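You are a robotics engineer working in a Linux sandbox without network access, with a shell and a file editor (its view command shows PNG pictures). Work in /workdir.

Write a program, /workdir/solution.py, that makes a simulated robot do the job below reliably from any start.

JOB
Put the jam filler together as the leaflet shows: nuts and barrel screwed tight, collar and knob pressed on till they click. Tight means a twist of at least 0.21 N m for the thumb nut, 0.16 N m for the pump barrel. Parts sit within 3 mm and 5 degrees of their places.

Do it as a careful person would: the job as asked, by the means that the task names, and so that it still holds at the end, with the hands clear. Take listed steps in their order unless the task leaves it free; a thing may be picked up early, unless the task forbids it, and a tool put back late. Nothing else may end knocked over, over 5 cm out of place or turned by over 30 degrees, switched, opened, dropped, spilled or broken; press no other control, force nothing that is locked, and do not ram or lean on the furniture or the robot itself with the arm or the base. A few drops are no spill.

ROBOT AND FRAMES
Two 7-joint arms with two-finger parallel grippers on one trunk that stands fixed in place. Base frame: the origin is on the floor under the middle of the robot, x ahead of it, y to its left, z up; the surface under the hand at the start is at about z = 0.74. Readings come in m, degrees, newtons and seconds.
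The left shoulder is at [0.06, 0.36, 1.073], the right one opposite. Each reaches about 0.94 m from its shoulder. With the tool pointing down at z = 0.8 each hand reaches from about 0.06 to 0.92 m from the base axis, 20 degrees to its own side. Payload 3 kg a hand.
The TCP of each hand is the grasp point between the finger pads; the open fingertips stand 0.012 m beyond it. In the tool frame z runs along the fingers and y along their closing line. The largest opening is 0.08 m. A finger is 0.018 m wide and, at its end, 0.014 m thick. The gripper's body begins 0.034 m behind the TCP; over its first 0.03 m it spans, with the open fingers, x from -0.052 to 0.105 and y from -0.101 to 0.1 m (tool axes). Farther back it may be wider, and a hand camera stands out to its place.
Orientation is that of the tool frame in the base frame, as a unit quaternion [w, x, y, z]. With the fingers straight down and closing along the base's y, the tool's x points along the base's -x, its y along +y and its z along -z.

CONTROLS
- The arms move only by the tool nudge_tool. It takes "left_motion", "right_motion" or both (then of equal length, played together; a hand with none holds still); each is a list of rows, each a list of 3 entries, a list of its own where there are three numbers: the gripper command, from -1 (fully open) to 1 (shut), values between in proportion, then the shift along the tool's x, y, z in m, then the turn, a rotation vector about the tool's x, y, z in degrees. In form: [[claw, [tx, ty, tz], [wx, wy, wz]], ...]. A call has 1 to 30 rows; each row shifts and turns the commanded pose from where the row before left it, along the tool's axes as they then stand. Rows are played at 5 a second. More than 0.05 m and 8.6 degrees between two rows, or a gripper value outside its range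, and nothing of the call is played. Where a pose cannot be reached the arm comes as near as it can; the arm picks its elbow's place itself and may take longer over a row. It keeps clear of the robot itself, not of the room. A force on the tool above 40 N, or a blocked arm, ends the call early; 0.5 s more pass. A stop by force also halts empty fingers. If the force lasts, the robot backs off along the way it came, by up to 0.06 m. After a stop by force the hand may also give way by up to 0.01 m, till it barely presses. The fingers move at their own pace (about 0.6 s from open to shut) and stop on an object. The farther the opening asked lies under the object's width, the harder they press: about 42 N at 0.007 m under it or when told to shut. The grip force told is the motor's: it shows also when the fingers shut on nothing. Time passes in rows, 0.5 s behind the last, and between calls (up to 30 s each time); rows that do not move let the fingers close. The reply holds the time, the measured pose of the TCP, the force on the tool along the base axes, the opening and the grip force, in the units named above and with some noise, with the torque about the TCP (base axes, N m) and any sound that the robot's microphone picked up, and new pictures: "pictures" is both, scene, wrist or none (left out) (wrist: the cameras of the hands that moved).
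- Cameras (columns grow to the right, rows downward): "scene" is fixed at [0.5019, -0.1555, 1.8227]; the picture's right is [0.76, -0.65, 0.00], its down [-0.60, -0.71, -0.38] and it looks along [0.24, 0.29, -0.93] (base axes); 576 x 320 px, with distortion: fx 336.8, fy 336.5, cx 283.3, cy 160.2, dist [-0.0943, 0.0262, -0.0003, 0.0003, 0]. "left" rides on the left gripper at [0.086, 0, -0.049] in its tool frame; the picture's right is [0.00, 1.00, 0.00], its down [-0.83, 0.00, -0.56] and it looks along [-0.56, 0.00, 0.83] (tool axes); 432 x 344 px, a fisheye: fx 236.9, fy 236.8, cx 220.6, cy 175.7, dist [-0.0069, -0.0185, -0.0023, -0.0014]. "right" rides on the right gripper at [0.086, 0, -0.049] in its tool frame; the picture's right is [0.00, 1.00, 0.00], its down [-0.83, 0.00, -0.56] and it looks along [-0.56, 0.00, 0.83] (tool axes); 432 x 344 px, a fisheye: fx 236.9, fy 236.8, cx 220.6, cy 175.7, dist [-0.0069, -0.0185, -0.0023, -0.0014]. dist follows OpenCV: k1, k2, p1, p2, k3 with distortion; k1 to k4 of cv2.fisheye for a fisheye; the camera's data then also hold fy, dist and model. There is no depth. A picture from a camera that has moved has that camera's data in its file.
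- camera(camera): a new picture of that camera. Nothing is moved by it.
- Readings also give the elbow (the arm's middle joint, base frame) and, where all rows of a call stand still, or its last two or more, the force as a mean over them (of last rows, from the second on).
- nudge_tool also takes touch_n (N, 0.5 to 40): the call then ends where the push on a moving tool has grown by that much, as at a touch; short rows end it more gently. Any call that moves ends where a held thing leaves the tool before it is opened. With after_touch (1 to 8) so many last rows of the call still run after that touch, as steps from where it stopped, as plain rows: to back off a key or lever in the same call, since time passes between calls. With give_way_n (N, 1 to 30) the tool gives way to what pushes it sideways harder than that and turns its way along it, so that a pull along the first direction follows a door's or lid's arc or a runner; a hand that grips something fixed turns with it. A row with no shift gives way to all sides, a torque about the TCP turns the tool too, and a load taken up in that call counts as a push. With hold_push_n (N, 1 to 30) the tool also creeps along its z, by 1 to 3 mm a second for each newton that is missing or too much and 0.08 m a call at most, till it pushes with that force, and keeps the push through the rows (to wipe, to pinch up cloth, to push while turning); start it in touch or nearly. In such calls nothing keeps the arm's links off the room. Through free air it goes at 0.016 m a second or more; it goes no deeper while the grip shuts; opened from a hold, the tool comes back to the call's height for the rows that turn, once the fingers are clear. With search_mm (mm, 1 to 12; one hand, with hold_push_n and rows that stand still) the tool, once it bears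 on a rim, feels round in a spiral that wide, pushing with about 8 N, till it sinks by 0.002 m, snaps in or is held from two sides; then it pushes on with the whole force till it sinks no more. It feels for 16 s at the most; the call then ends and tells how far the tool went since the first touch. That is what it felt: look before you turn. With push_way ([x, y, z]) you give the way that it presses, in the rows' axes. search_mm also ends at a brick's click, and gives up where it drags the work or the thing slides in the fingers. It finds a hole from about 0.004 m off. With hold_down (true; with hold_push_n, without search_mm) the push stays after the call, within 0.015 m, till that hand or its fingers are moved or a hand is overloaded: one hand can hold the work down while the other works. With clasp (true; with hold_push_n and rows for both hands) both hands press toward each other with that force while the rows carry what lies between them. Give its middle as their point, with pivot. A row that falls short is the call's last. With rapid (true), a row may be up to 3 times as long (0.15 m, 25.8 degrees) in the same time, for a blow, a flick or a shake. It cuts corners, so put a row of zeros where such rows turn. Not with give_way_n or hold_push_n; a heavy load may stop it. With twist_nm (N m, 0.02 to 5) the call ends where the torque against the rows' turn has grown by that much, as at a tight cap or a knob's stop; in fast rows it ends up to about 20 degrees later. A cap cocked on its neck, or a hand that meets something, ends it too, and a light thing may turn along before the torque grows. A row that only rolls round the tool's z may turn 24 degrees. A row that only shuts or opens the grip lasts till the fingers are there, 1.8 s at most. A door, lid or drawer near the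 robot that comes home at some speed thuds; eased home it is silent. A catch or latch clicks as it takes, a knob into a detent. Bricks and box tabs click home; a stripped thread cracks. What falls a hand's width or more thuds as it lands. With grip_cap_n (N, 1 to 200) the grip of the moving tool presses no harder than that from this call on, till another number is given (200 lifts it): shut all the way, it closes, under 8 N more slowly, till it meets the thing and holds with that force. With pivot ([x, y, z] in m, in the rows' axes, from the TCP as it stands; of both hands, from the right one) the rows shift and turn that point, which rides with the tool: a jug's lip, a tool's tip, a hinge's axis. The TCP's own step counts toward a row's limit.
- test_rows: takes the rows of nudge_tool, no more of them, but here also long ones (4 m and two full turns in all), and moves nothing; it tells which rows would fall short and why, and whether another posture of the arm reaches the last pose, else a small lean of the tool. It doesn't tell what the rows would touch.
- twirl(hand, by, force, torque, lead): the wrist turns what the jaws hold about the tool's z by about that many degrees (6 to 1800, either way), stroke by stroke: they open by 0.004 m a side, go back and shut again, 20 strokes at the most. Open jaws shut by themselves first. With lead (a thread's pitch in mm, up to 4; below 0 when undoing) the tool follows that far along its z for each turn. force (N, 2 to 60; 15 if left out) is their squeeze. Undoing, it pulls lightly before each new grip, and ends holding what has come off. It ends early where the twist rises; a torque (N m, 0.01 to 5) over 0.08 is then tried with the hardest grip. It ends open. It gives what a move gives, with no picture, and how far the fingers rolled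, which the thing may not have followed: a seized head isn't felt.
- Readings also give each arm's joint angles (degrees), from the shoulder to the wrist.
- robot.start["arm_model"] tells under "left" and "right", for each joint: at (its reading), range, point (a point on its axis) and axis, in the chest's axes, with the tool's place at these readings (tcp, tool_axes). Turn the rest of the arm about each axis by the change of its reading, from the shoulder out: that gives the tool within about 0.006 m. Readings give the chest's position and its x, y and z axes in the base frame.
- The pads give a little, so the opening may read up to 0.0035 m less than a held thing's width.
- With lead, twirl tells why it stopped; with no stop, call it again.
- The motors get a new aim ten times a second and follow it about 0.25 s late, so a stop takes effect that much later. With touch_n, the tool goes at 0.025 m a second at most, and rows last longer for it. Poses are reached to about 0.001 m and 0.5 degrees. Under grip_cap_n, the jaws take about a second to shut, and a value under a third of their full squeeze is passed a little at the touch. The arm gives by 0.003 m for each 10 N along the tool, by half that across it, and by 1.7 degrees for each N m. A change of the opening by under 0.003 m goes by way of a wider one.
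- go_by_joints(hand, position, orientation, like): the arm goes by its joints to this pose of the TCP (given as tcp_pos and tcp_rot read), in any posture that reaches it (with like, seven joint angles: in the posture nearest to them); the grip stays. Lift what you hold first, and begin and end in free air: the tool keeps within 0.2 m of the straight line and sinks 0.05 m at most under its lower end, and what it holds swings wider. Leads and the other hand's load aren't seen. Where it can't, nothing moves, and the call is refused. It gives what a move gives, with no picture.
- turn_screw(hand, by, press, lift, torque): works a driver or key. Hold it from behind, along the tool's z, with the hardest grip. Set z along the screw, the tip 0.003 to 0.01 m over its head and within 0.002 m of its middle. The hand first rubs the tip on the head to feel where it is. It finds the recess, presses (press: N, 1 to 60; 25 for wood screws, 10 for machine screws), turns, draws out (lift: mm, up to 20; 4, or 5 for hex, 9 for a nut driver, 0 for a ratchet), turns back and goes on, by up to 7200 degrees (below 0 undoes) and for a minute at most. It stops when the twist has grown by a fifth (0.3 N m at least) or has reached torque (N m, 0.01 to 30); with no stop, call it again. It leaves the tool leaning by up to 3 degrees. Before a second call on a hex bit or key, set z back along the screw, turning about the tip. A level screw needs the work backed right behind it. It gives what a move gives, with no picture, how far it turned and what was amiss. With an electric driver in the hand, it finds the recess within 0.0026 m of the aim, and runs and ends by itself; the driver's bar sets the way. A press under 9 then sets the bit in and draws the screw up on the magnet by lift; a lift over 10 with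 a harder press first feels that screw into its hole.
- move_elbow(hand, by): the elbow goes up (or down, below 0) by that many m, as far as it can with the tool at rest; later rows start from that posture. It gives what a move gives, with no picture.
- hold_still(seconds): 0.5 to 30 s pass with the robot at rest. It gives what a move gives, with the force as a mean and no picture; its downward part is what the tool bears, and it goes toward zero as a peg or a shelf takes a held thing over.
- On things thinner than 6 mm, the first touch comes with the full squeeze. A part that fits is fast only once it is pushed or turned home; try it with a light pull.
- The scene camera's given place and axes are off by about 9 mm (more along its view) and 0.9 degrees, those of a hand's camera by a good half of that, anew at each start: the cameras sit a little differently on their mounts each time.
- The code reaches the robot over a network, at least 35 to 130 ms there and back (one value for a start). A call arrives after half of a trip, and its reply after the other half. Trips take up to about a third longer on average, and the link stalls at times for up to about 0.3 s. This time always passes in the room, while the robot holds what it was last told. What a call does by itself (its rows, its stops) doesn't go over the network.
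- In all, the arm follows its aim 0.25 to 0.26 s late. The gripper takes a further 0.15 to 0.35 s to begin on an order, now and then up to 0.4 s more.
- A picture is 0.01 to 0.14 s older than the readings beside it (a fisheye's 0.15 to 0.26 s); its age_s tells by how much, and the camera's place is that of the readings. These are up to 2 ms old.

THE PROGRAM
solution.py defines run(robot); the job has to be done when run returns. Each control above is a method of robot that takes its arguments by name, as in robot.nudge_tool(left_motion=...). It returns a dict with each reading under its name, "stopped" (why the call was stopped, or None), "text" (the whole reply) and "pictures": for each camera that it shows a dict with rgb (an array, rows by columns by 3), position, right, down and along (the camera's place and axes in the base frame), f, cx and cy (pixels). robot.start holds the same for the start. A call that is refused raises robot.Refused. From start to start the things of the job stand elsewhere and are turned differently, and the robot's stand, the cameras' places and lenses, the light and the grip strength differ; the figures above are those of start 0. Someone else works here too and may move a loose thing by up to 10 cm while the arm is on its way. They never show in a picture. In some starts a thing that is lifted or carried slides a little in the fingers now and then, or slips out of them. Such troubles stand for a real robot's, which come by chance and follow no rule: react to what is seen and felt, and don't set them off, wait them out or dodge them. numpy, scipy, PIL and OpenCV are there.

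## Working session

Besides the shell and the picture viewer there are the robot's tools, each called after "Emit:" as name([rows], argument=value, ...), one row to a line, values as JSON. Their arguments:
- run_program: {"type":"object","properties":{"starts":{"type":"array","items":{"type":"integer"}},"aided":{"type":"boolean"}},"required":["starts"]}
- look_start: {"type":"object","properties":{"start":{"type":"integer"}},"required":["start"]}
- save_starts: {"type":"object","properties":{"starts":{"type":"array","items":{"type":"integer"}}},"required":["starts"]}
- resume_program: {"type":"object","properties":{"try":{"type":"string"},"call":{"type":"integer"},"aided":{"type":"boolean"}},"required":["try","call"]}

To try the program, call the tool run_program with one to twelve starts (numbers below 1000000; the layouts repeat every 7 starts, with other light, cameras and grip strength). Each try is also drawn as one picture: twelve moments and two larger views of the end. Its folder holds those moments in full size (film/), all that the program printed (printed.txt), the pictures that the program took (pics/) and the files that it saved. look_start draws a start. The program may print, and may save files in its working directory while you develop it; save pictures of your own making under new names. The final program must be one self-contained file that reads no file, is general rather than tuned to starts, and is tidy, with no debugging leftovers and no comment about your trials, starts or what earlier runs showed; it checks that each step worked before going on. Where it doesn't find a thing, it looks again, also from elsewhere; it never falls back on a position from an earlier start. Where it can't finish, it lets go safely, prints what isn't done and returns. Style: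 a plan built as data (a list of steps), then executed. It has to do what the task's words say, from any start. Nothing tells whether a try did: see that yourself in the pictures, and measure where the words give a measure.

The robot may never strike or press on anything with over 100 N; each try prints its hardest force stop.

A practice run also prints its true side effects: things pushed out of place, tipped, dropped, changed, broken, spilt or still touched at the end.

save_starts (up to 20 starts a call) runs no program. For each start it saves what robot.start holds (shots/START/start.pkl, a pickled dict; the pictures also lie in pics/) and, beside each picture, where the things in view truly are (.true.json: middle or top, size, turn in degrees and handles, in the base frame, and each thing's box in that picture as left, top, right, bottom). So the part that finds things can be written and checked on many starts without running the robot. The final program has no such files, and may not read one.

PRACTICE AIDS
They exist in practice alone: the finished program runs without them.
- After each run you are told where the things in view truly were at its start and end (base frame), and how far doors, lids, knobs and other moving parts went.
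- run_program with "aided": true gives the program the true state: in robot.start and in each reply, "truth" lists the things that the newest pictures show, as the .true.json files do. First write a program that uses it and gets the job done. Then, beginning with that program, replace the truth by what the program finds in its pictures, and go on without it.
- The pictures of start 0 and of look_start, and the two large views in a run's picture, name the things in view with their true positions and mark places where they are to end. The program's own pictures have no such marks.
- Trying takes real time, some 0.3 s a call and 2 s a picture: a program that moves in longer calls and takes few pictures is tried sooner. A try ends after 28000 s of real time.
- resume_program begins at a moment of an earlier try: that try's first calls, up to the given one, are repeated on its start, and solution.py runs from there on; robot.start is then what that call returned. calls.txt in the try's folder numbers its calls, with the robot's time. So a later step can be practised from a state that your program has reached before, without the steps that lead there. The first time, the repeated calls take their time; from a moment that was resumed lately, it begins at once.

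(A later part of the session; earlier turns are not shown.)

```bash
cd /workdir && cat src/e_handling.py
```

```text
# ---------------------------------------------------------------- handling things

@dataclass(frozen=True)
class Grip:
    """Where the pads' middle goes on a thing, its width there and the play of the open fingers (mm).

    At a pitch of 0 the fingers come from the thing's top, at 180 from its foot.
    """
    point: tuple
    width: float
    play: float = 9
    spins: tuple = (0,)
    pitches: tuple = tuple(range(-140, 141, 10))
    asides: tuple = (0,)
    depth: float = 3

    @property
    def opening(self):
        return round(self.width + 2 * self.play)

    def holds(self):
        """The tool poses, in the thing's frame, that make this grip."""
        for spin, pitch, aside in product(self.spins, self.pitches, self.asides):
            axes = tool_axes(spin, pitch)
            yield frame((self.point + axes @ (0, aside, -self.depth)) * MM, axes)


ALL_ROUND = tuple(range(0, 360, 15))
FROM_FOOT = tuple(range(90, 271, 10))
GRIPS = {
    "block": [Grip((0, 0, 19), 48, 11, spins=(0, 180), pitches=(0,))],
    "nut": [Grip((0, 0, 11), 28), Grip((0, 0, 10), 28, pitches=FROM_FOOT, depth=9)],
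    "nozzle": [Grip((0, 0, 31), 18.4, 7), Grip((0, 0, 29), 18.4, 7, depth=7.5)],
    "barrel": [Grip((0, 0, 60), 27.8), Grip((0, 0, 35), 35.6), Grip((0, 0, 13), 27.8, pitches=FROM_FOOT)],
    "piston": [Grip((0, 0, 98), 7.9), Grip((0, 0, 14), 19.6, 7, pitches=FROM_FOOT, depth=7.5)],
    "collar": [Grip((0, 0, 13), 36.8), Grip((0, 0, 6), 36.8, pitches=FROM_FOOT, depth=5)],
    "knob": [Grip((0, 0, 23), 37), Grip((0, 0, 5), 16.6, pitches=FROM_FOOT, depth=4)],
    "cage": [Grip((0, 0, 29), 27.4), Grip((0, 0, 7), 27.4, pitches=FROM_FOOT)],
    "ball": [Grip((0, 0, 9), 18, 6, depth=7.5)],
    "hopper": [Grip((0, 0, 88), 3.2, 8, pitches=(0, 10, 20, -20, 40), asides=(-46.4, 46.4)),
               Grip((0, 0, 10), 35.4, pitches=FROM_FOOT)],
    "lid": [Grip((0, 0, 27), 23)],
}
NEVER = -np.inf
MEETING = np.array([0.62, 0, TABLE + 0.28])
VIEWPOINTS = ((0, 0), (-80, 15), (60, 15))


def sweep(shape, poses, every=3):
    return np.vstack([apply(pose, shape.skin[::every]) for pose in poses])


def spins_of(thing):
    return (0,) if thing.kind in ("base", "block") else ALL_ROUND


def drawn_back(tool, by):
    return tool @ frame((0, 0, -by))


class Worker:
    """Both arms at work on the scene."""

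    def __init__(self, robot):
        self.arms = self.left, self.right = Arm(robot, "left"), Arm(robot, "right")
        self.scene = Scene()
        self.reserved = np.zeros((0, 3))
        self.tried = Counter()

    def other(self, arm):
        return self.left if arm is self.right else self.right

    # ------------------------------------------------------------ getting about

    @staticmethod
    def room(arm, pose, cloud, floor=TABLE):
        """How near a hand and its load come to a cloud or to a height."""
        shapes = [(HAND, pose), (arm.fingers, pose)] + ([(arm.load.shape, pose @ arm.load.offset)] if arm.load else [])
        return min(min(clearance(shape, at, cloud), lowest(shape, at) - floor) for shape, at in shapes)

    def route(self, arm, goal):
        """Poses that go up, across and down to a goal, no higher than what lies between calls for."""
        cloud = self.scene.cloud(arm.load)
        floor = TABLE + (0.008 if arm.load else 0.033 if apart(arm.pose, goal) < 0.08 else 0.088)
        heights = arm.pose[2, 3], goal[2, 3]
        for height in np.r_[0, np.arange(min(heights), 1.16, 0.012)]:
            over_start = shifted(arm.pose, UP * max(0, height - heights[0]))
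            over_goal = shifted(goal, UP * max(0, height - heights[1]))
            across = [arm.within_reach(pose, 6 * MM) for pose in [over_start] + arm.line(over_start, over_goal, 0.015)]
            if all(self.room(arm, pose, cloud, floor) >= 0.012 for pose in across):
                legs = (arm.pose, over_start, 0.025, 1), (over_start, over_goal, 0.04, 6), (over_goal, goal, 0.025, 1)
                return [arm.within_reach(pose, spare * MM)
                        for start, end, step, spare in legs for pose in arm.line(start, end, step)]
        raise Setback("there is no clear way for the hand")

    def withdraw(self, arm):
        if apart(arm.pose, arm.rest) > 0.03:
            arm.follow(self.route(arm, arm.rest))

    def travel(self, arm, goal):
        self.withdraw(self.other(arm))
        arm.follow(self.route(arm, goal))

    def look_from(self, arm, pose):
        """Takes a picture from a pose, or from as far above it as there is room."""
        cloud = self.scene.cloud(arm.load)
        while self.room(arm, pose, cloud) < 0.015:
            pose = arm.within_reach(shifted(pose, 0.01 * UP), 0.01)
        self.travel(arm, pose)
        return arm.look()

    def view(self, arm, target, distance, winding=0.0, lean=0.0):
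        return self.look_from(arm, arm.vantage(target, distance, winding, lean))

    def views(self, target, distance):
        """Pictures of a place from three sides, by the nearer hand unless one is loaded."""
        arm = max(self.arms, key=lambda arm: (arm.load is not None, -length(target - arm.shoulder)))
        return [self.view(arm, target, distance, *viewpoint) for viewpoint in VIEWPOINTS]

    def locate(self, thing):
        """Looks for a lost thing, first round where it was last seen and then all along the counter."""
        scene = self.scene
        last = ground(apply(thing.last_pose, thing.shape.middle))
        along = [np.array([scene.front + 0.22, y, TABLE]) for y in (0.55, 0.3, 0.05, -0.2)]
        best = 0.0, None
        for target in [last] + sorted(along, key=lambda target: length(target - last)):
            pictures = self.views(target, 0.27)
            trace("LOST", thing.name, pictures[0].number, target, [(t['centre'], t['yaw'], t['tilt']) for t in DEV['truth'] if KIND.get(t['name']) == thing.kind])  #DEV
            scene.refresh(pictures)
            if thing.kind not in RESTS:
                if scene.find(thing, pictures):
                    return
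                continue
            for place in scene.suspects(thing, pictures, target):
                close = self.views(place, 0.15 + thing.shape.radius)
                best = max([best] + scene.hunt(thing, close, place, 0.03), key=first)
                trace("CLOSE", thing.name, close[0].number, place, best[0])  #DEV
                if best[0] > 0.75:
                    break
            if best[0] > 0.75:
                break
        thing.merit, pose = best
        if thing.merit < 0.48:
            raise Setback(f"the {thing.name} is nowhere to be seen")
        if thing.kind != "block":
            pose = frame(pose[:3, 3], attitude(bearing(pose[:3, 2]), tilt_of(pose)))
        log("LOCATED", thing, pose, thing.merit, pictures[0])  #DEV
        thing.pose = pose

    # ------------------------------------------------------------ choosing a hold

    @staticmethod
    def ease(arm, tool, widths, cloud, own, leeway=0.0):
        """How much room and reach a hand has on coming down to a pose; NEVER if too little."""
        lean, askew = length(swing(-UP, tool[:3, 2])), abs(tool[2, 1])
        if lean > 52 + 4 * leeway / MM or askew > 0.25:
            return NEVER
        winding, slack = arm.winding(tool), min(arm.slack(tool), arm.slack(shifted(tool, 0.04 * UP)))
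        if not -180 < winding < 95 or slack < 4 * MM - leeway:
            return NEVER
        shut, wide = (fingers(round(width)) for width in widths)
        body = lowest(HAND, tool) - TABLE
        tips = min(lowest(wide, tool) - TABLE, clearance(shut, tool, cloud))
        for rise in (0, 0.015, 0.03, 0.05, 0.08):
            pose = shifted(tool, rise * UP)
            body = min(body, clearance(HAND, pose, cloud), clearance(HAND, pose, own))
            tips = min(tips, clearance(wide, pose, cloud))
            if body < 4 * MM - leeway or tips < 0.7 * MM - leeway:
                return NEVER
        room = (min(body, 0.015) + min(tips, 0.004) + min(slack, 0.012) / 2) / MM
        return room - 0.1 * lean - 10 * askew - 0.015 * abs(winding)

    def easiest(self, arm, thing, pose, hold, widths, cloud, leeway=0.0):
        """The ease and pose of the best way to have this hold on a thing at a pose."""
        own = apply(pose, thing.shape.skin)
        tools = [pose @ frame(axes=turn(UP * spin)) @ hold for spin in spins_of(thing)]
        return max(((self.ease(arm, tool, widths, cloud, own, leeway), tool) for tool in tools), key=first)

    def ways(self, thing, pose, grips, ignored=(), among=None):
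        """The ease and tool pose of every arm, grip and hold that works on a thing at a pose."""
        cloud = self.scene.cloud(thing, *ignored)
        found = {(arm, grip, index): self.easiest(arm, thing, pose, hold, (grip.width, grip.opening), cloud)
                 for arm in self.arms for grip in grips for index, hold in enumerate(grip.holds())
                 if among is None or (arm, grip, index) in among}
        return {key: way for key, way in found.items() if way[0] > NEVER}

    def choose(self, thing, goal, grips, ignored=()):
        """The arm, grip and hold that serve best both where a thing is and where it is to go."""
        here = self.ways(thing, thing.pose, grips, ignored)
        there = self.ways(thing, goal, grips, ignored, here)
        merits = {key: here[key][0] + there[key][0] - 12 * grips.index(key[1]) - 3 * self.tried[key] for key in there}
        if not merits:
            return None
        key = max(merits, key=merits.get)
        self.tried[key] += 1
        trace("choose", thing.name, key[0].side, grips.index(key[1]), merits[key], round(key[0].winding(here[key][1])), round(length(split(here[key][1], 0)[1])), round(length(split(there[key][1], 0)[1])))  #DEV
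        return key[0], key[1], inverse(thing.pose) @ here[key][1]

    def make_way(self, thing, goal, grips):
        """Chooses a hold, first putting small things aside if there is none without that."""
        choice = self.choose(thing, goal, grips)
        if choice is None:
            choice = self.choose(thing, goal, grips, self.scene.small())
            if choice is not None:
                self.clear_for(thing, choice[1], [pose @ choice[2] for pose in (thing.pose, goal)])
        return choice

    def tool_for(self, arm, goal):
        """The best tool pose that has the load at a goal, or None."""
        thing, width = arm.load, arm.opening / MM + 1
        ease, tool = self.easiest(arm, thing, goal, inverse(thing.offset), (width, width + 11),
                                  self.scene.cloud(thing), 2.5 * MM)
        return tool if ease > NEVER else None

    # ------------------------------------------------------------ taking and leaving

    def check(self, thing, picture):
        """Measures a resting thing anew; if it has gone, the step has to start over."""
        if not self.scene.confirm(thing, picture):
            thing.root.lose()
            raise Setback(f"the {thing.root.name} is not where it was")

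    @staticmethod
    def shut_on(arm, thing, grip):
        arm.grip(0)
        if not max(1, grip.width - 4.5) < arm.opening / MM < grip.width + 2:
            raise Setback(f"the fingers missed the {thing.name}")

    def seize(self, arm, thing, grip, hold):
        """Comes down over a thing, looking twice on the way, and shuts the fingers on it."""
        arm.claw = 1 - grip.opening * MM / 0.04
        self.travel(arm, shifted(thing.pose @ hold, 0.045 * UP))
        self.check(thing, arm.look())
        arm.settle(shifted(thing.pose @ hold, 0.045 * UP), 3 * MM)
        if arm.feel(thing.pose @ hold, 4, 4 * MM) and apart(arm.pose, thing.pose @ hold) > 3.5 * MM:
            raise Setback(f"the fingers met something on their way to the {thing.name}")
        self.check(thing, arm.look())
        arm.settle(thing.pose @ hold, 0.8 * MM, 3)
        self.shut_on(arm, thing, grip)

    @staticmethod
    def take_up(arm, thing, hold):
        """Notes that a thing now rides in the fingers, which have centred it between them."""
        error = apply(inverse(thing.pose @ hold), arm.pose[:3, 3])
        thing.last_pose = thing.pose
        thing.carrier, thing.offset = arm, frame(-error * (1, 0, 1)) @ inverse(hold)
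        arm.load, thing.views, thing.fitted, thing.merit = thing, [], False, 1.0

    def pick(self, thing, arm, grip, hold):
        self.seize(arm, thing, grip, hold)
        self.take_up(arm, thing, hold)

    @staticmethod
    def keep_hold(arm):
        if not arm.holding:
            raise Setback(f"the {arm.load.name} has slipped out of the fingers")

    def deliver(self, arm, tool):
        """Carries the load to a pose and measures how it sits, for it may have slid or turned on the way."""
        self.travel(arm, arm.within_reach(shifted(tool, 0.03 * UP), 3 * MM))
        above, early = arm.pose, arm.look()
        self.keep_hold(arm)
        arm.move(arm.within_reach(tool, MM), 0.012)
        late = arm.look()
        self.keep_hold(arm)
        thing, tool = arm.load, arm.pose
        pictures = [early.carried(tool @ inverse(above)), late]
        pose, quality = fit(thing.shape, thing.pose, pictures, (1, 0.3, 0.5, 0.3, 0.5, 0.4), tool)
        shifts = np.array(list(product(np.arange(-14, 14.1), [0], np.arange(-8, 22.1)))) * MM @ tool[:3, :3].T
        starts = [scan(thing.shape, spun(thing.pose, pitch, tool[:3, 3], tool[:3, 1]), pictures, shifts)
                  for pitch in (0, -8, 8, -16, 16, -26, 26)]
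        for start, _ in starts[:1] + sorted(starts[1:], key=lambda start: -start[1])[:2]:
            slid = fit(thing.shape, start, pictures, (3, 0.3, 3, 0.3, 3, 0.4), tool)
            pose, quality = slid if slid[1] > quality + 0.1 else (pose, quality)
        log("held", thing, pose, quality, late)  #DEV
        if quality < 0.35:
            raise Setback(f"the {thing.name} is not to be seen in the fingers")
        thing.pose = pose
        return early, late

    @staticmethod
    def let_go(arm, play=6 * MM, way=0.04 * UP):
        """Opens the fingers and takes them away."""
        arm.grip(arm.opening + 2 * play)
        if arm.load:
            arm.load.attach(None)
            arm.load = None
        arm.move(arm.within_reach(shifted(arm.pose, way), MM), 0.012)

    def fetch(self, thing, goal, detours=2):
        """Gets a thing into a hand that can take it to a goal; returns the arm and its pose there."""
        if thing.carrier not in self.arms:
            choice = self.make_way(thing, goal, GRIPS[thing.kind])
            if choice is not None:
                self.pick(thing, *choice)
        arm = thing.carrier
        tool = self.tool_for(arm, goal) if arm in self.arms else None
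        if tool is not None:
            return arm, tool
        if not detours:
            raise Setback(f"no hand can take the {thing.name} to its place")
        if arm in self.arms:
            self.set_aside(arm)
        else:
            self.restand(thing, goal)
        return self.fetch(thing, goal, detours - 1)

    def put_down(self, thing, goal):
        """Takes a thing to another place on the counter."""
        arm, tool = self.fetch(thing, goal, 0)
        self.deliver(arm, shifted(tool, 0.022 * UP))
        tool = shifted(tool, UP * (TABLE - lowest(thing.shape, tool @ thing.offset)))
        arm.feel(shifted(tool, -3 * MM * UP), 2, 2 * MM)
        self.keep_hold(arm)
        self.let_go(arm)
        thing.pose = shifted(goal, (thing.middle - apply(goal, thing.shape.middle)) * (1, 1, 0))

    # ------------------------------------------------------------ making room

    def places(self, thing, near, tilt, swept=(), count=8):
        """Poses on bare parts of the counter, well apart and off the swept clouds; roomy and near ones first."""
        taken = np.vstack([self.scene.cloud(thing), self.reserved, *swept])[:, :2]
        footprint = apply(rested(thing.shape, np.zeros(3), 0, tilt), thing.shape.corners)[:, :2]
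        radius = float(np.linalg.norm(footprint, axis=1).max())
        spread = self.scene.cloud()[:, 1]
        spots = np.array([(x, y, TABLE) for x in np.arange(self.scene.front + max(radius + 0.025, 0.05), 0.9, 0.01)
                          for y in np.arange(min(spread.min(), -0.2) - 0.03, max(spread.max(), 0.5) + 0.03, 0.01)])
        room = cKDTree(taken).query(spots[:, :2])[0] - radius
        order = np.argsort(np.linalg.norm(spots - near, axis=1) - 6 * np.minimum(room, 0.05))
        chosen = []
        for spot in spots[order][room[order] > 0.012]:
            if len(chosen) < count and all(length(spot - other) > 0.04 for other in chosen):
                chosen.append(spot)
        yaws = range(0, 360, 45) if tilt % 180 else (0,)
        return [rested(thing.shape, spot, yaw, tilt) for spot in chosen for yaw in yaws]

    def set_aside(self, arm):
        """Frees a hand by putting its load down, the right way up if that can be done."""
        thing = arm.load
        goals = [thing.last_pose] if thing.kind == "block" else []
        for tilt in RESTS[thing.kind]:
            goals += self.places(thing, ground(thing.middle), tilt)
        for goal in goals:
            if self.tool_for(arm, goal) is not None:
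                return self.put_down(thing, goal)
        raise Setback(f"there is no room to put the {thing.name} down")

    def clear_away(self, swept, spared=None, margin=0.012):
        """Puts aside the small things that lie in a swept cloud."""
        for thing in self.scene.small():
            if thing is not spared and clearance(thing.shape, thing.pose, swept) < margin:
                arm = self.right if thing.name in RACK else self.left
                goals = [goal for goal in self.places(thing, ground(thing.middle), 0, [swept], 30)
                         if arm.slack(frame(goal[:3, 3] + 0.02 * UP, FINGERS_DOWN)) > 0.015]
                if not goals:
                    raise Setback(f"there is no room to put the {thing.name} aside")
                trace("aside", thing.name, thing.place, goals[0][:3, 3])  #DEV
                self.put_down(thing, goals[0])

    def clear_for(self, thing, grip, tools):
        """Puts aside what is in the way of a hand that comes down to these poses."""
        tools = [shifted(tool, rise * UP) for tool in tools for rise in (0, 0.03)]
        self.clear_away(np.vstack([sweep(shape, tools) for shape in (HAND, fingers(grip.opening))]), thing, 0.005)

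    def drag(self, thing, grips, by, result):
        """Slides a thing along the counter by a handle."""
        choice = self.make_way(thing, shifted(thing.pose, by), grips)
        if choice is None:
            raise Setback(f"the {thing.name} is out of reach")
        arm, grip, hold = choice
        self.seize(arm, thing, grip, hold)
        arm.play(arm.line(arm.pose, shifted(arm.pose, by), 5 * MM))
        self.let_go(arm, 0.012)
        thing.pose, thing.views = result, []
        if not self.scene.find(thing, [self.view(arm, thing.middle, 0.24)]):
            thing.lose()
            raise Setback(f"the {thing.name} is not where it was drawn to")

    # ------------------------------------------------------------ changing the hold

    def restand(self, thing, goal):
        """Puts a thing where, and the way up that, a hand can take it on to its goal."""
        upright, *others = RESTS[thing.kind]
        spot = self.stopover(thing, goal, upright)
        if spot is None and abs(tilt_of(thing.pose) - upright) > 30:
            spot = self.turn_over(thing, upright)
        for tilt in others:
            if spot is None and tilt < tilt_of(thing.pose) + 10:
                spot = self.stopover(thing, goal, tilt)
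        if spot is None:
            raise Setback(f"no hand can take the {thing.name} to its place")
        self.put_down(thing, spot)

    def stopover(self, thing, goal, tilt):
        """A pose on the counter that one hold can bring a thing to and another take it on from, or None."""
        grips = GRIPS[thing.kind]
        start = self.ways(thing, thing.pose, grips, self.scene.small()).keys()
        end = self.ways(thing, goal, grips).keys()
        best, choice = NEVER, None
        for pose in self.places(thing, np.array([self.scene.front + 0.1, 0, TABLE]), tilt, count=4 if tilt else 12):
            there = self.ways(thing, pose, grips, among=start | end)
            merit = sum(max((there[key][0] for key in side & there.keys()), default=NEVER) for side in (start, end))
            if merit > best:
                best, choice = merit, pose
        trace("stopover", thing.name, tilt, choice is not None and choice[:3, 3], best)  #DEV
        return choice

    def meeting(self, giver, given, taken):
        """The merit and pose of a thing between the hands, with these holds on it, that suit the wrists best."""
        across = unit(given[:3, 2] - taken[:3, 2])
        side = unit(np.cross(across, given[:3, 1]))
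        axes = turn(UP * 90 * (1 + giver.outward)) @ np.array([side, across, np.cross(side, across)])
        best = NEVER, None
        for roll in ALL_ROUND:
            pose = frame(axes=turn((0, roll, 0)) @ axes)
            pose = shifted(pose, MEETING - apply(pose, (given + taken)[:3, 3] / 2))
            tools = (giver, pose @ given), (self.other(giver), pose @ taken)
            if all(tool[2, 2] < 0.02 and abs(tool[0, 2]) < 0.3 and -170 < arm.winding(tool) < 130 for arm, tool in tools):
                best = max(best, (-sum(tool[2, 2] + 0.01 * abs(arm.winding(tool)) for arm, tool in tools), pose), key=first)
        return best

    def takeover(self, thing, giver, given, width, offers):
        """The best of the other hand's offers to take a thing that is so held: merit, grip, hold, meeting."""
        steps = (0, 0.015, 0.03, 0.06)
        leaving = [drawn_back(given, by) for by in steps]
        cloud = np.vstack([sweep(HAND, leaving, 2), sweep(fingers(round(width)), [given], 1),
                           sweep(fingers(round(width) + 12), leaving, 1)])
        best = NEVER, None, None, None
        for (arm, grip, index), spin in product(offers, (0, 90, 180, 270)):
            if arm is not giver:
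                taken = frame(axes=turn(UP * (bearing(given[:3, 1]) + spin))) @ list(grip.holds())[index]
                coming = [drawn_back(taken, by) for by in steps]
                tips = min(clearance(fingers(round(grip.width)), taken, cloud),
                           *[clearance(fingers(grip.opening), tool, cloud) for tool in coming])
                body = min(clearance(HAND, tool, cloud) for tool in coming) if tips > 2 * MM else 0
                if body > 6 * MM:
                    comfort, pose = self.meeting(giver, given, taken)
                    merit = (min(tips, 0.006) + body / 2) / MM + comfort + offers[arm, grip, index][0] / 2
                    best = max(best, (merit, grip, taken, pose), key=first)
        return best

    def turn_over(self, thing, tilt):
        """Passes a thing from hand to hand so that it can be put down at a tilt; returns where, or None."""
        grips = GRIPS[thing.kind]
        spots, offers = {}, {}
        for arm in self.arms:
            for spot in self.places(thing, np.array([self.scene.front + 0.1, 0.1 * arm.outward, TABLE]), tilt):
                found = {key: way for key, way in self.ways(thing, spot, grips).items() if key[0] is arm}
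                if len(found) >= 3:
                    spots[arm] = spot
                    offers.update(sorted(found.items(), key=lambda item: -item[1][0])[:6])
                    break
        picks = self.ways(thing, thing.pose, grips) or self.ways(thing, thing.pose, grips, self.scene.small())
        merits = {key: ease + self.takeover(thing, key[0], inverse(thing.pose) @ tool, key[1].width, offers)[0]
                  for key, (ease, tool) in sorted(picks.items(), key=lambda item: -item[1][0])[:16]}
        if max(merits.values(), default=NEVER) == NEVER:
            return None
        giver, grip, _ = key = max(merits, key=merits.get)
        given = inverse(thing.pose) @ picks[key][1]
        trace("turn over", thing.name, giver.side, grips.index(grip), merits[key], round(length(split(picks[key][1], 0)[1])))  #DEV
        self.clear_for(thing, grip, [picks[key][1]])
        self.pick(thing, giver, grip, given)
        self.deliver(giver, self.takeover(thing, giver, given, grip.width, offers)[3] @ given)
        self.hand_over(giver, *self.takeover(thing, giver, inverse(thing.offset), grip.width, offers)[1:])
        return spots[self.other(giver)]

    def hand_over(self, giver, grip, hold, meeting):
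        thing, taker = giver.load, self.other(giver)
        if meeting is None:
            raise Setback(f"the {thing.name} cannot change hands as it is held")
        self.travel(giver, meeting @ inverse(thing.offset))
        taker.claw = 1 - grip.opening * MM / 0.04
        tool = thing.pose @ hold
        trace("meet", [(a.side, round(a.winding(t)), t[:3, 2].round(2)) for a, t in ((giver, giver.pose), (taker, tool))])  #DEV
        taker.follow(self.route(taker, drawn_back(tool, 0.14)))
        leaver = taker
        try:
            taker.move(drawn_back(tool, 0.04), 0.015)
            taker.settle(drawn_back(tool, 0.04), MM, 2)
            taker.look()  #DEV
            if taker.feel(tool, 4, 4 * MM) or apart(taker.pose, tool) > 5 * MM:
                raise Setback(f"the {taker.side} hand does not get at the {thing.name}")
            taker.settle(tool, 0.8 * MM, 3)
            self.shut_on(taker, thing, grip)
            self.take_up(taker, thing, hold)
            leaver, giver.load = giver, None
        finally:
            self.let_go(leaver, way=-0.14 * leaver.pose[:3, 2])
            self.withdraw(leaver)
```

```bash
cd /workdir && cat src/f_job.py
```

```text
# ---------------------------------------------------------------- getting ready

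STUDS = [(82 * side, 25, 66) for side in SIDES]
SOCKETS = [(45 * side, -39, 16) for side in SIDES]
CALIBRATION_VIEWS = ((0.23, 0, 0), (0.2, 75, 10), (0.16, -40, 15), (0.2, -95, 10), (0.2, -170, 25))


def calibrate_on_base(worker, arm):
    """Learns how a hand's camera sits from views of the base; returns the pictures."""
    scene, base = worker.scene, worker.scene["base"]
    pictures = [worker.view(arm, base.middle, *view) for view in CALIBRATION_VIEWS]
    before = arm.mount
    quality = calibrate(arm, base, pictures, scene.screens(base))
    trace("calibrated", arm.side, quality, arm.mount[:3, 3] / MM, turn_of(arm.mount))  #DEV
    if quality < 0.75:
        arm.mount = before
        raise Setback("the views of the base do not agree")
    return pictures


def survey(worker):
    """Finds the base, calibrates the left camera on it and finds everything else."""
    scene, arm = worker.scene, worker.left
    ahead = [np.array([arm.shoulder[0] + 0.74, y, TABLE]) for y in (0.45, -0.1, 0.17)]
    for viewpoint in VIEWPOINTS:
        pictures = [worker.view(arm, target, 0.36, *viewpoint) for target in ahead]
        if any(scene.find(scene["base"], [picture]) for picture in pictures[::-1]):
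            break
    else:
        raise Setback("the base is not to be seen")
    pictures += calibrate_on_base(worker, arm)
    scene.find_front(pictures)
    trace("front", scene.front)  #DEV
    for name in LOOSE[1:]:
        if not scene.find(scene[name], pictures):
            scene[name].last_pose = scene["base"].pose
            worker.locate(scene[name])
        if name == "board":
            scene.stock_board(pictures[1:3])


def calibrate_right(worker):
    worker.check(worker.scene["base"], worker.view(worker.left, worker.scene["base"].middle, 0.24))
    calibrate_on_base(worker, worker.right)


def work_place(scene):
    """Where the base is to stand: near the front, between both arms' reach and clear of the board."""
    board = apply(scene["board"].pose, scene["board"].shape.skin)
    pose = frame((scene.front + 0.13, 0.17, TABLE), turn(-70 * UP))
    while clearance(scene["base"].shape, pose, board, 0.04) < 0.03:
        pose = shifted(pose, (0, 0.005, 0))
    return pose


def towed(pose, stud, by):
    """The poses that the base passes through when a stud is drawn along and its other end trails."""
    stud = np.array([*stud[:2], 0]) * MM
    tail = -stud * 1.3
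    poses = [pose]
    for _ in range(12):
        front, rear = apply(poses[-1], [stud, tail])
        poses.append(spun(shifted(poses[-1], by / 12), wrap(bearing(front + by / 12 - rear) - bearing(front - rear)),
                          front + by / 12))
    return poses


def draw_base_in(worker):
    """Draws the base, by one stud and then the other, to where a hand can stand upright over it."""
    scene, base = worker.scene, worker.scene["base"]
    goal = work_place(scene)
    studs = np.array(STUDS) * MM
    heavy = np.vstack([apply(scene[name].pose, scene[name].shape.skin) for name in ("board", "block")])

    worker.reserved = np.vstack([sweep(base.shape, [base.pose, goal, goal @ frame((0, -0.06, 0))]),
                                 sweep(scene["block"].shape, block_way(worker))])
    doomed = [thing for thing in scene.small() if clearance(thing.shape, thing.pose, sweep(base.shape, [goal])) < 0.012]

    def off(pose):
        return np.linalg.norm(apply(pose, studs) - apply(goal, studs), axis=1)

    def cost(path):
        cramped = 0.012 - min(clearance(base.shape, pose, heavy) for pose in path[1:])
        in_way = [thing for thing in scene.small() if thing not in doomed
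                  and clearance(thing.shape, thing.pose, sweep(base.shape, path[::3])) < 0.012]
        return off(path[-1]).sum() + 20 * max(0.0, cramped) + 0.05 * len(in_way)

    for _ in range(7):
        if off(base.pose).max() < 0.015:
            return
        pulls = [(stud, share * (apply(goal, at) - apply(base.pose, at)) + (0, aside, 0))
                 for stud, at in zip(STUDS, studs) for share in (1, 0.5) for aside in (0, 0.015, 0.03)]
        stud, by = min(pulls, key=lambda pull: cost(towed(base.pose, *pull)))
        path = towed(base.pose, stud, by)
        trace("tow", stud, by, path[-1][:2, 3], bearing(path[-1][:3, 0]))  #DEV
        worker.clear_away(sweep(base.shape, path))
        across = bearing(by) - bearing(base.pose[:3, 0]) + 90
        grips = [Grip(stud, 8, 12, tuple(across + end + side * askew for end in (0, 180) for side in SIDES),
                      (-30, -20, -10, 0, 10, 20, 30)) for askew in (0, 20, 40, 60)]
        worker.drag(base, grips, by, path[-1])
    raise Setback("the base does not come to its place")


def block_way(worker):
    """The poses that the block passes on its way to where the left hand can lift it upright."""
    block, arm = worker.scene["block"], worker.left
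    short = 0.012 - arm.slack(frame(block.place + 0.02 * UP, FINGERS_DOWN))
    by = -heading(arm.facing(block.place)) * (short + 5 * MM if short > 4 * MM else 0)
    return [shifted(block.pose, by * share) for share in np.linspace(0, 1, 8)]


def draw_block_in(worker):
    """Draws the block within reach by one of its sockets."""
    block, arm = worker.scene["block"], worker.left
    for _ in range(3):
        path = block_way(worker)
        by = path[-1][:3, 3] - block.place
        if length(by) < MM:
            return
        sockets = sorted(SOCKETS, key=lambda at: length(apply(block.pose, np.array(at) * MM) - arm.shoulder))
        worker.clear_away(sweep(block.shape, path), margin=0.008)
        worker.drag(block, [Grip(socket, 19.6, 8, (90,), (0, 10, 20, 30)) for socket in sockets], by, path[-1])
    raise Setback("the block does not come within reach")


# ---------------------------------------------------------------- the leaflet's steps

@dataclass(frozen=True)
class Seat:
    """Where a part belongs on another and how it gets there, in millimetres along its own axis.

    It meets the other part when it is travel short of its place, and is let go rest short of it.
    """
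    part: str
    on: str
    place: tuple
    travel: float
    rest: float = 0
    lying: bool = False
    snaps: bool = False
    deep: bool = False

    def pose(self, scene, short=0.0):
        axes = FORWARDS if self.lying else np.eye(3)
        return scene[self.on].pose @ frame(np.array(self.place) * MM, axes) @ frame(short * MM * UP)

    def settled(self, scene):
        """The part's pose once it is let go: one that lies in its socket sags a little."""
        return spun(self.pose(scene), 2.5 * self.lying, axis=scene[self.on].pose[:3, 0])

    def short(self, scene):
        """How far the part is believed to be from its place."""
        return apply(inverse(self.pose(scene)), scene[self.part].place)[2] / MM

    def fill(self, scene, short):
        """Notes that the part is in this seat."""
        part = scene[self.part]
        part.carrier, part.fitted = scene[self.on], True
        part.pose = self.pose(scene, short)


class Fitting:
    """A part in a hand on its way into its seat."""

    def __init__(self, worker, seat):
        self.worker, self.scene, self.seat = worker, worker.scene, seat
        self.part = self.scene[seat.part]
        self.arm, tool = worker.fetch(self.part, seat.pose(self.scene, seat.rest), 0 if self.part.fitted else 2)
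        self.spin = inverse(seat.pose(self.scene, seat.rest)) @ tool @ self.part.offset
        self.arm.heard.clear()

    def tool(self, short):
        """The tool pose that has the part so many millimetres short of its place."""
        return self.seat.pose(self.scene, short) @ self.spin @ inverse(self.part.offset)

    @property
    def done(self):
        if self.seat.snaps:
            return [sound for sound in self.arm.heard if sound in ("snap", "pop")][-1:] == ["snap"]
        return self.seat.short(self.scene) < self.seat.rest + 1.8

    def present(self):
        """Holds the part before its seat, with a fresh look at both."""
        for picture in self.worker.deliver(self.arm, self.tool(self.seat.travel + 20)):
            self.worker.check(self.scene["base"], picture)
        self.arm.move(self.arm.within_reach(self.tool(self.seat.travel + 12), MM), 0.01)
        self.arm.settle(self.tool(self.seat.travel + 3), 0.8 * MM, 3)

    def insert(self):
        """Feels the part in, searching round where it catches; draws it back if it will not go."""
        arm, seat = self.arm, self.seat
        way = -seat.pose(self.scene)[:3, 2]
        touched = arm.feel(self.tool(seat.rest - 5), 4)
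        trace("felt", touched, apply(inverse(seat.pose(self.scene)), self.part.place) / MM)  #DEV
        for _ in range(2):
            self.worker.keep_hold(arm)
            if self.done or not touched:
                break
            if seat.snaps and seat.short(self.scene) < 3.5:
                arm.push(way, 18, 12)
            else:
                arm.push(way, 8, search_mm=3)
            trace("searched", apply(inverse(seat.pose(self.scene)), self.part.place) / MM)  #DEV
        self.worker.keep_hold(arm)
        if not (touched and self.done):
            arm.move(shifted(arm.pose, way * MM * (seat.short(self.scene) - seat.travel - 12)), 4 * MM)
            raise Setback(f"the {self.part.name} does not go in")

    def finish(self):
        self.worker.let_go(self.arm)
        self.seat.fill(self.scene, self.seat.rest)
        self.scene.touched()


def measure(worker, seat, expected, picture):
    """How far a picture shows a part to be short of its place; None if it is not in its seat."""
    scene = worker.scene
    if not scene.confirm(scene["base"], picture):
        return None
    pose, quality = scene.sound(scene[seat.part], seat.settled(scene), expected, seat.travel, picture)
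    tell(picture.arm, scene[seat.part].kind)  #DEV
    return apply(inverse(seat.settled(scene)), pose[:3, 3])[2] / MM if quality >= SEEN else None


def seat_views(worker, seat):
    """Pictures of a seat from one side after another; a seat that lies deep is seen from above."""
    arm, target = worker.left, apply(seat.pose(worker.scene), worker.scene[seat.part].shape.middle)
    for winding, lean in VIEWPOINTS:
        yield worker.look_from(arm, arm.overhead(target, 0.13, winding / 2) if seat.deep
                               else arm.vantage(target, 0.2, winding, lean))


def inspect(worker, seat, short, pictures):
    """Checks that a part is in its seat and no more than so far short; in doubt it looks from other sides."""
    part, measured = worker.scene[seat.part], []
    for picture in chain(pictures, seat_views(worker, seat)):
        measured += [found for found in [measure(worker, seat, short, picture)] if found is not None]
        trace("short", measured)  #DEV
        if measured and measured[-1] < short + 2.5:
            return seat.fill(worker.scene, short)
    if len(measured) < 2:
        part.lose()
        raise Setback(f"the {part.name} is not in its seat")
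    seat.fill(worker.scene, np.median(measured))
    part.finished = False
    raise Setback(f"the {part.name} is {np.median(measured):.0f} mm short of its place")


def put_in(worker, seat):
    """Puts a part in its seat, or pushes it on if it is part of the way in."""
    begun = worker.scene[seat.part].fitted
    if begun and not seat.snaps and seat.short(worker.scene) < seat.rest + 2.5:
        return
    fitting = Fitting(worker, seat)
    if not begun:
        fitting.present()
    fitting.insert()
    fitting.finish()
    inspect(worker, seat, seat.rest, [fitting.arm.look()])


def mount_block(worker, seat):
    block, base = worker.scene["block"], worker.scene["base"]
    if block.carrier is None:
        draw_block_in(worker)
        worker.check(base, worker.view(worker.left, base.middle, 0.2))
    put_in(worker, seat)


def drop_in(worker, seat):
    """Lets a part go in the mouth of its seat, and looks down after it."""
    if not worker.scene[seat.part].fitted:
        fitting = Fitting(worker, seat)
        fitting.present()
        fitting.arm.feel(fitting.tool(seat.rest), 2)
        trace("felt", apply(inverse(seat.pose(worker.scene)), fitting.part.place) / MM)  #DEV
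        worker.keep_hold(fitting.arm)
        fitting.finish()
    inspect(worker, seat, 0, [])


def screw_in(worker, seat, twist, pitch):
    """Starts a part on its thread and turns it until it takes well over the twist that counts as tight."""
    put_in(worker, seat)
    scene, part = worker.scene, worker.scene[seat.part]
    for margin in (1.33, 1.15):
        choice = worker.make_way(part, part.pose, [replace(GRIPS[part.kind][0], pitches=(0,))])
        if choice is None:
            raise Setback(f"no hand can stand over the {part.name}")
        arm, grip, hold = choice
        worker.seize(arm, part, grip, hold)
        arm.roll(90, 8, hold_push_n=4)
        for _ in range(8):
            arm.call("twirl", hand=arm.side, by=1440, force=15, torque=margin * twist, lead=pitch)
            if arm.stopped or arm.pose[2, 3] < (seat.pose(scene, -2) @ hold)[2, 3]:
                break
        tight = "torque asked" in (arm.stopped or "")
        worker.let_go(arm)
        seat.fill(scene, 0)
        scene.touched()
        inspect(worker, seat, 0, [arm.look()])
        if tight:
            return
    raise Setback(f"the {part.name} does not get tight")


def review(worker):
    """Looks the finished filler over; a part that has come out of place has its step done again."""
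    picture = worker.view(worker.left, worker.scene["block"].middle + 0.03 * UP, 0.3, 0, 25)
    for seat in (LEFT_NOZZLE, RIGHT_NOZZLE, KNOB, HOPPER, LID):
        inspect(worker, seat, 0, [picture])


# ---------------------------------------------------------------- the plan

@dataclass(frozen=True)
class Step:
    title: str
    action: object
    seat: Seat = None
    details: tuple = ()

    def carry_out(self, worker):
        if self.seat is None:
            return self.action(worker)
        self.action(worker, self.seat, *self.details)
        worker.scene[self.seat.part].finished = True


BLOCK = Seat("block", "base", (0, 25, 39.5), 50)
LEFT_NUT = Seat("left nut", "block", (-82, 0, 31.8), 18, rest=8.5)
RIGHT_NUT = Seat("right nut", "block", (82, 0, 31.8), 18, rest=8.5)
LEFT_NOZZLE = Seat("left nozzle", "block", (-45, -24.5, 15.8), 18, lying=True)
RIGHT_NOZZLE = Seat("right nozzle", "block", (45, -24.5, 15.8), 18, lying=True)
BARREL = Seat("barrel", "block", (36, 0, 14.2), 18, rest=5)
PISTON = Seat("piston", "barrel", (0, 0, 0), 75)
COLLAR = Seat("collar", "barrel", (0, 0, 67), 45, snaps=True)
KNOB = Seat("knob", "piston", (0, 0, 100.3), 12, snaps=True)
CAGE = Seat("cage", "block", (-36, 0, 14.2), 18)
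BALL = Seat("ball", "cage", (0, 0, 11), 26, rest=24, deep=True)
HOPPER = Seat("hopper", "block", (-36, 0, 31.8), 19)
LID = Seat("lid", "hopper", (0, 0, 92.2), 8)
NUT_THREAD, BARREL_THREAD = (0.21, 1.25), (0.16, 1.5)

PLAN = [
    Step("find the parts", survey),
    Step("calibrate the right camera", calibrate_right),
    Step("draw the base within reach", draw_base_in),
    Step("block onto the studs", mount_block, BLOCK),
    Step("left thumb nut screwed tight", screw_in, LEFT_NUT, NUT_THREAD),
    Step("right thumb nut screwed tight", screw_in, RIGHT_NUT, NUT_THREAD),
    Step("left nozzle into its socket", put_in, LEFT_NOZZLE),
    Step("right nozzle into its socket", put_in, RIGHT_NOZZLE),
    Step("pump barrel screwed tight", screw_in, BARREL, BARREL_THREAD),
    Step("piston into the barrel", put_in, PISTON),
    Step("collar pressed onto the barrel", put_in, COLLAR),
    Step("knob pressed onto the rod", put_in, KNOB),
    Step("valve cage into the blue ring", put_in, CAGE),
    Step("valve ball into the cage", drop_in, BALL),
    Step("hopper over the cage", put_in, HOPPER),
    Step("lid onto the hopper", put_in, LID),
    Step("look the filler over", review),
]
SEATS = {step.seat.part: step.seat for step in PLAN if step.seat}
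ATTEMPTS = 6


def free_hands(worker):
    """Notes what has slipped out of the fingers, and takes empty hands off whatever they are at."""
    for arm in worker.arms:
        arm.pause()
        if arm.load and not arm.holding:
            trace("DROPPED", arm.load.name, arm.load.middle)  #DEV
            arm.load.lose()
            arm.load = None
        if arm.load is None and apart(arm.pose, arm.rest) > 0.03:
            worker.let_go(arm)


def fell_in(worker, thing):
    """Whether a thing that was lost at its seat has landed in it."""
    scene, seat = worker.scene, SEATS.get(thing.name)
    if seat is None or not scene[seat.on].known or length((thing.last_pose - seat.pose(scene))[:2, 3]) > 0.03:
        return False
    found = [measure(worker, seat, seat.rest, picture) for picture in seat_views(worker, seat)]
    found = [short for short in found if short is not None]
    if len(found) > 1:
        seat.fill(scene, np.median(found))
    return thing.known


def recover(worker, failures):
    """Gets ready for another try: finds what is lost, and after repeated failures gives up the hold."""
    free_hands(worker)
    things = worker.scene.things.values()
    for _ in things:
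        lost = next((thing for thing in things if thing.lost), None)
        if lost and not fell_in(worker, lost):
            worker.locate(lost)
    for arm in worker.arms:
        if arm.load and failures % 2 == 0 and arm.load is not worker.scene["ball"]:
            worker.set_aside(arm)


def leave(worker, troubles):
    """Puts down what a hand still holds, and takes both hands clear of the counter."""
    for arm, action in product(worker.arms, (worker.set_aside, worker.withdraw)):
        try:
            if action == worker.withdraw or arm.load:
                action(arm)
        except troubles as trouble:
            print(f"leaving: {trouble}")


def run(robot):
    robot = Logged(robot)  #DEV
    worker, troubles = Worker(robot), (Setback, robot.Refused)
    done, failures, shaken = set(), Counter(), False
    prepare(worker, done)  #DEV

    def due():
        return [step for step in PLAN if not (worker.scene[step.seat.part].finished if step.seat else step in done)]

    while due() and failures[due()[0]] < ATTEMPTS:
        step = due()[0]
        begin(worker, PLAN.index(step), step.title)  #DEV
        try:
            if shaken:
                recover(worker, failures[step])
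            shaken = False
            step.carry_out(worker)
            done.add(step)
        except troubles as trouble:
            trace("SETBACK", trouble)  #DEV
            print(f"{step.title}: {trouble}")
            failures[step] += 1
            shaken = True
    if shaken:
        free_hands(worker)
    leave(worker, troubles)
    print("not done: " + "; ".join(step.title for step in due()) if due() else "the jam filler is put together")
```

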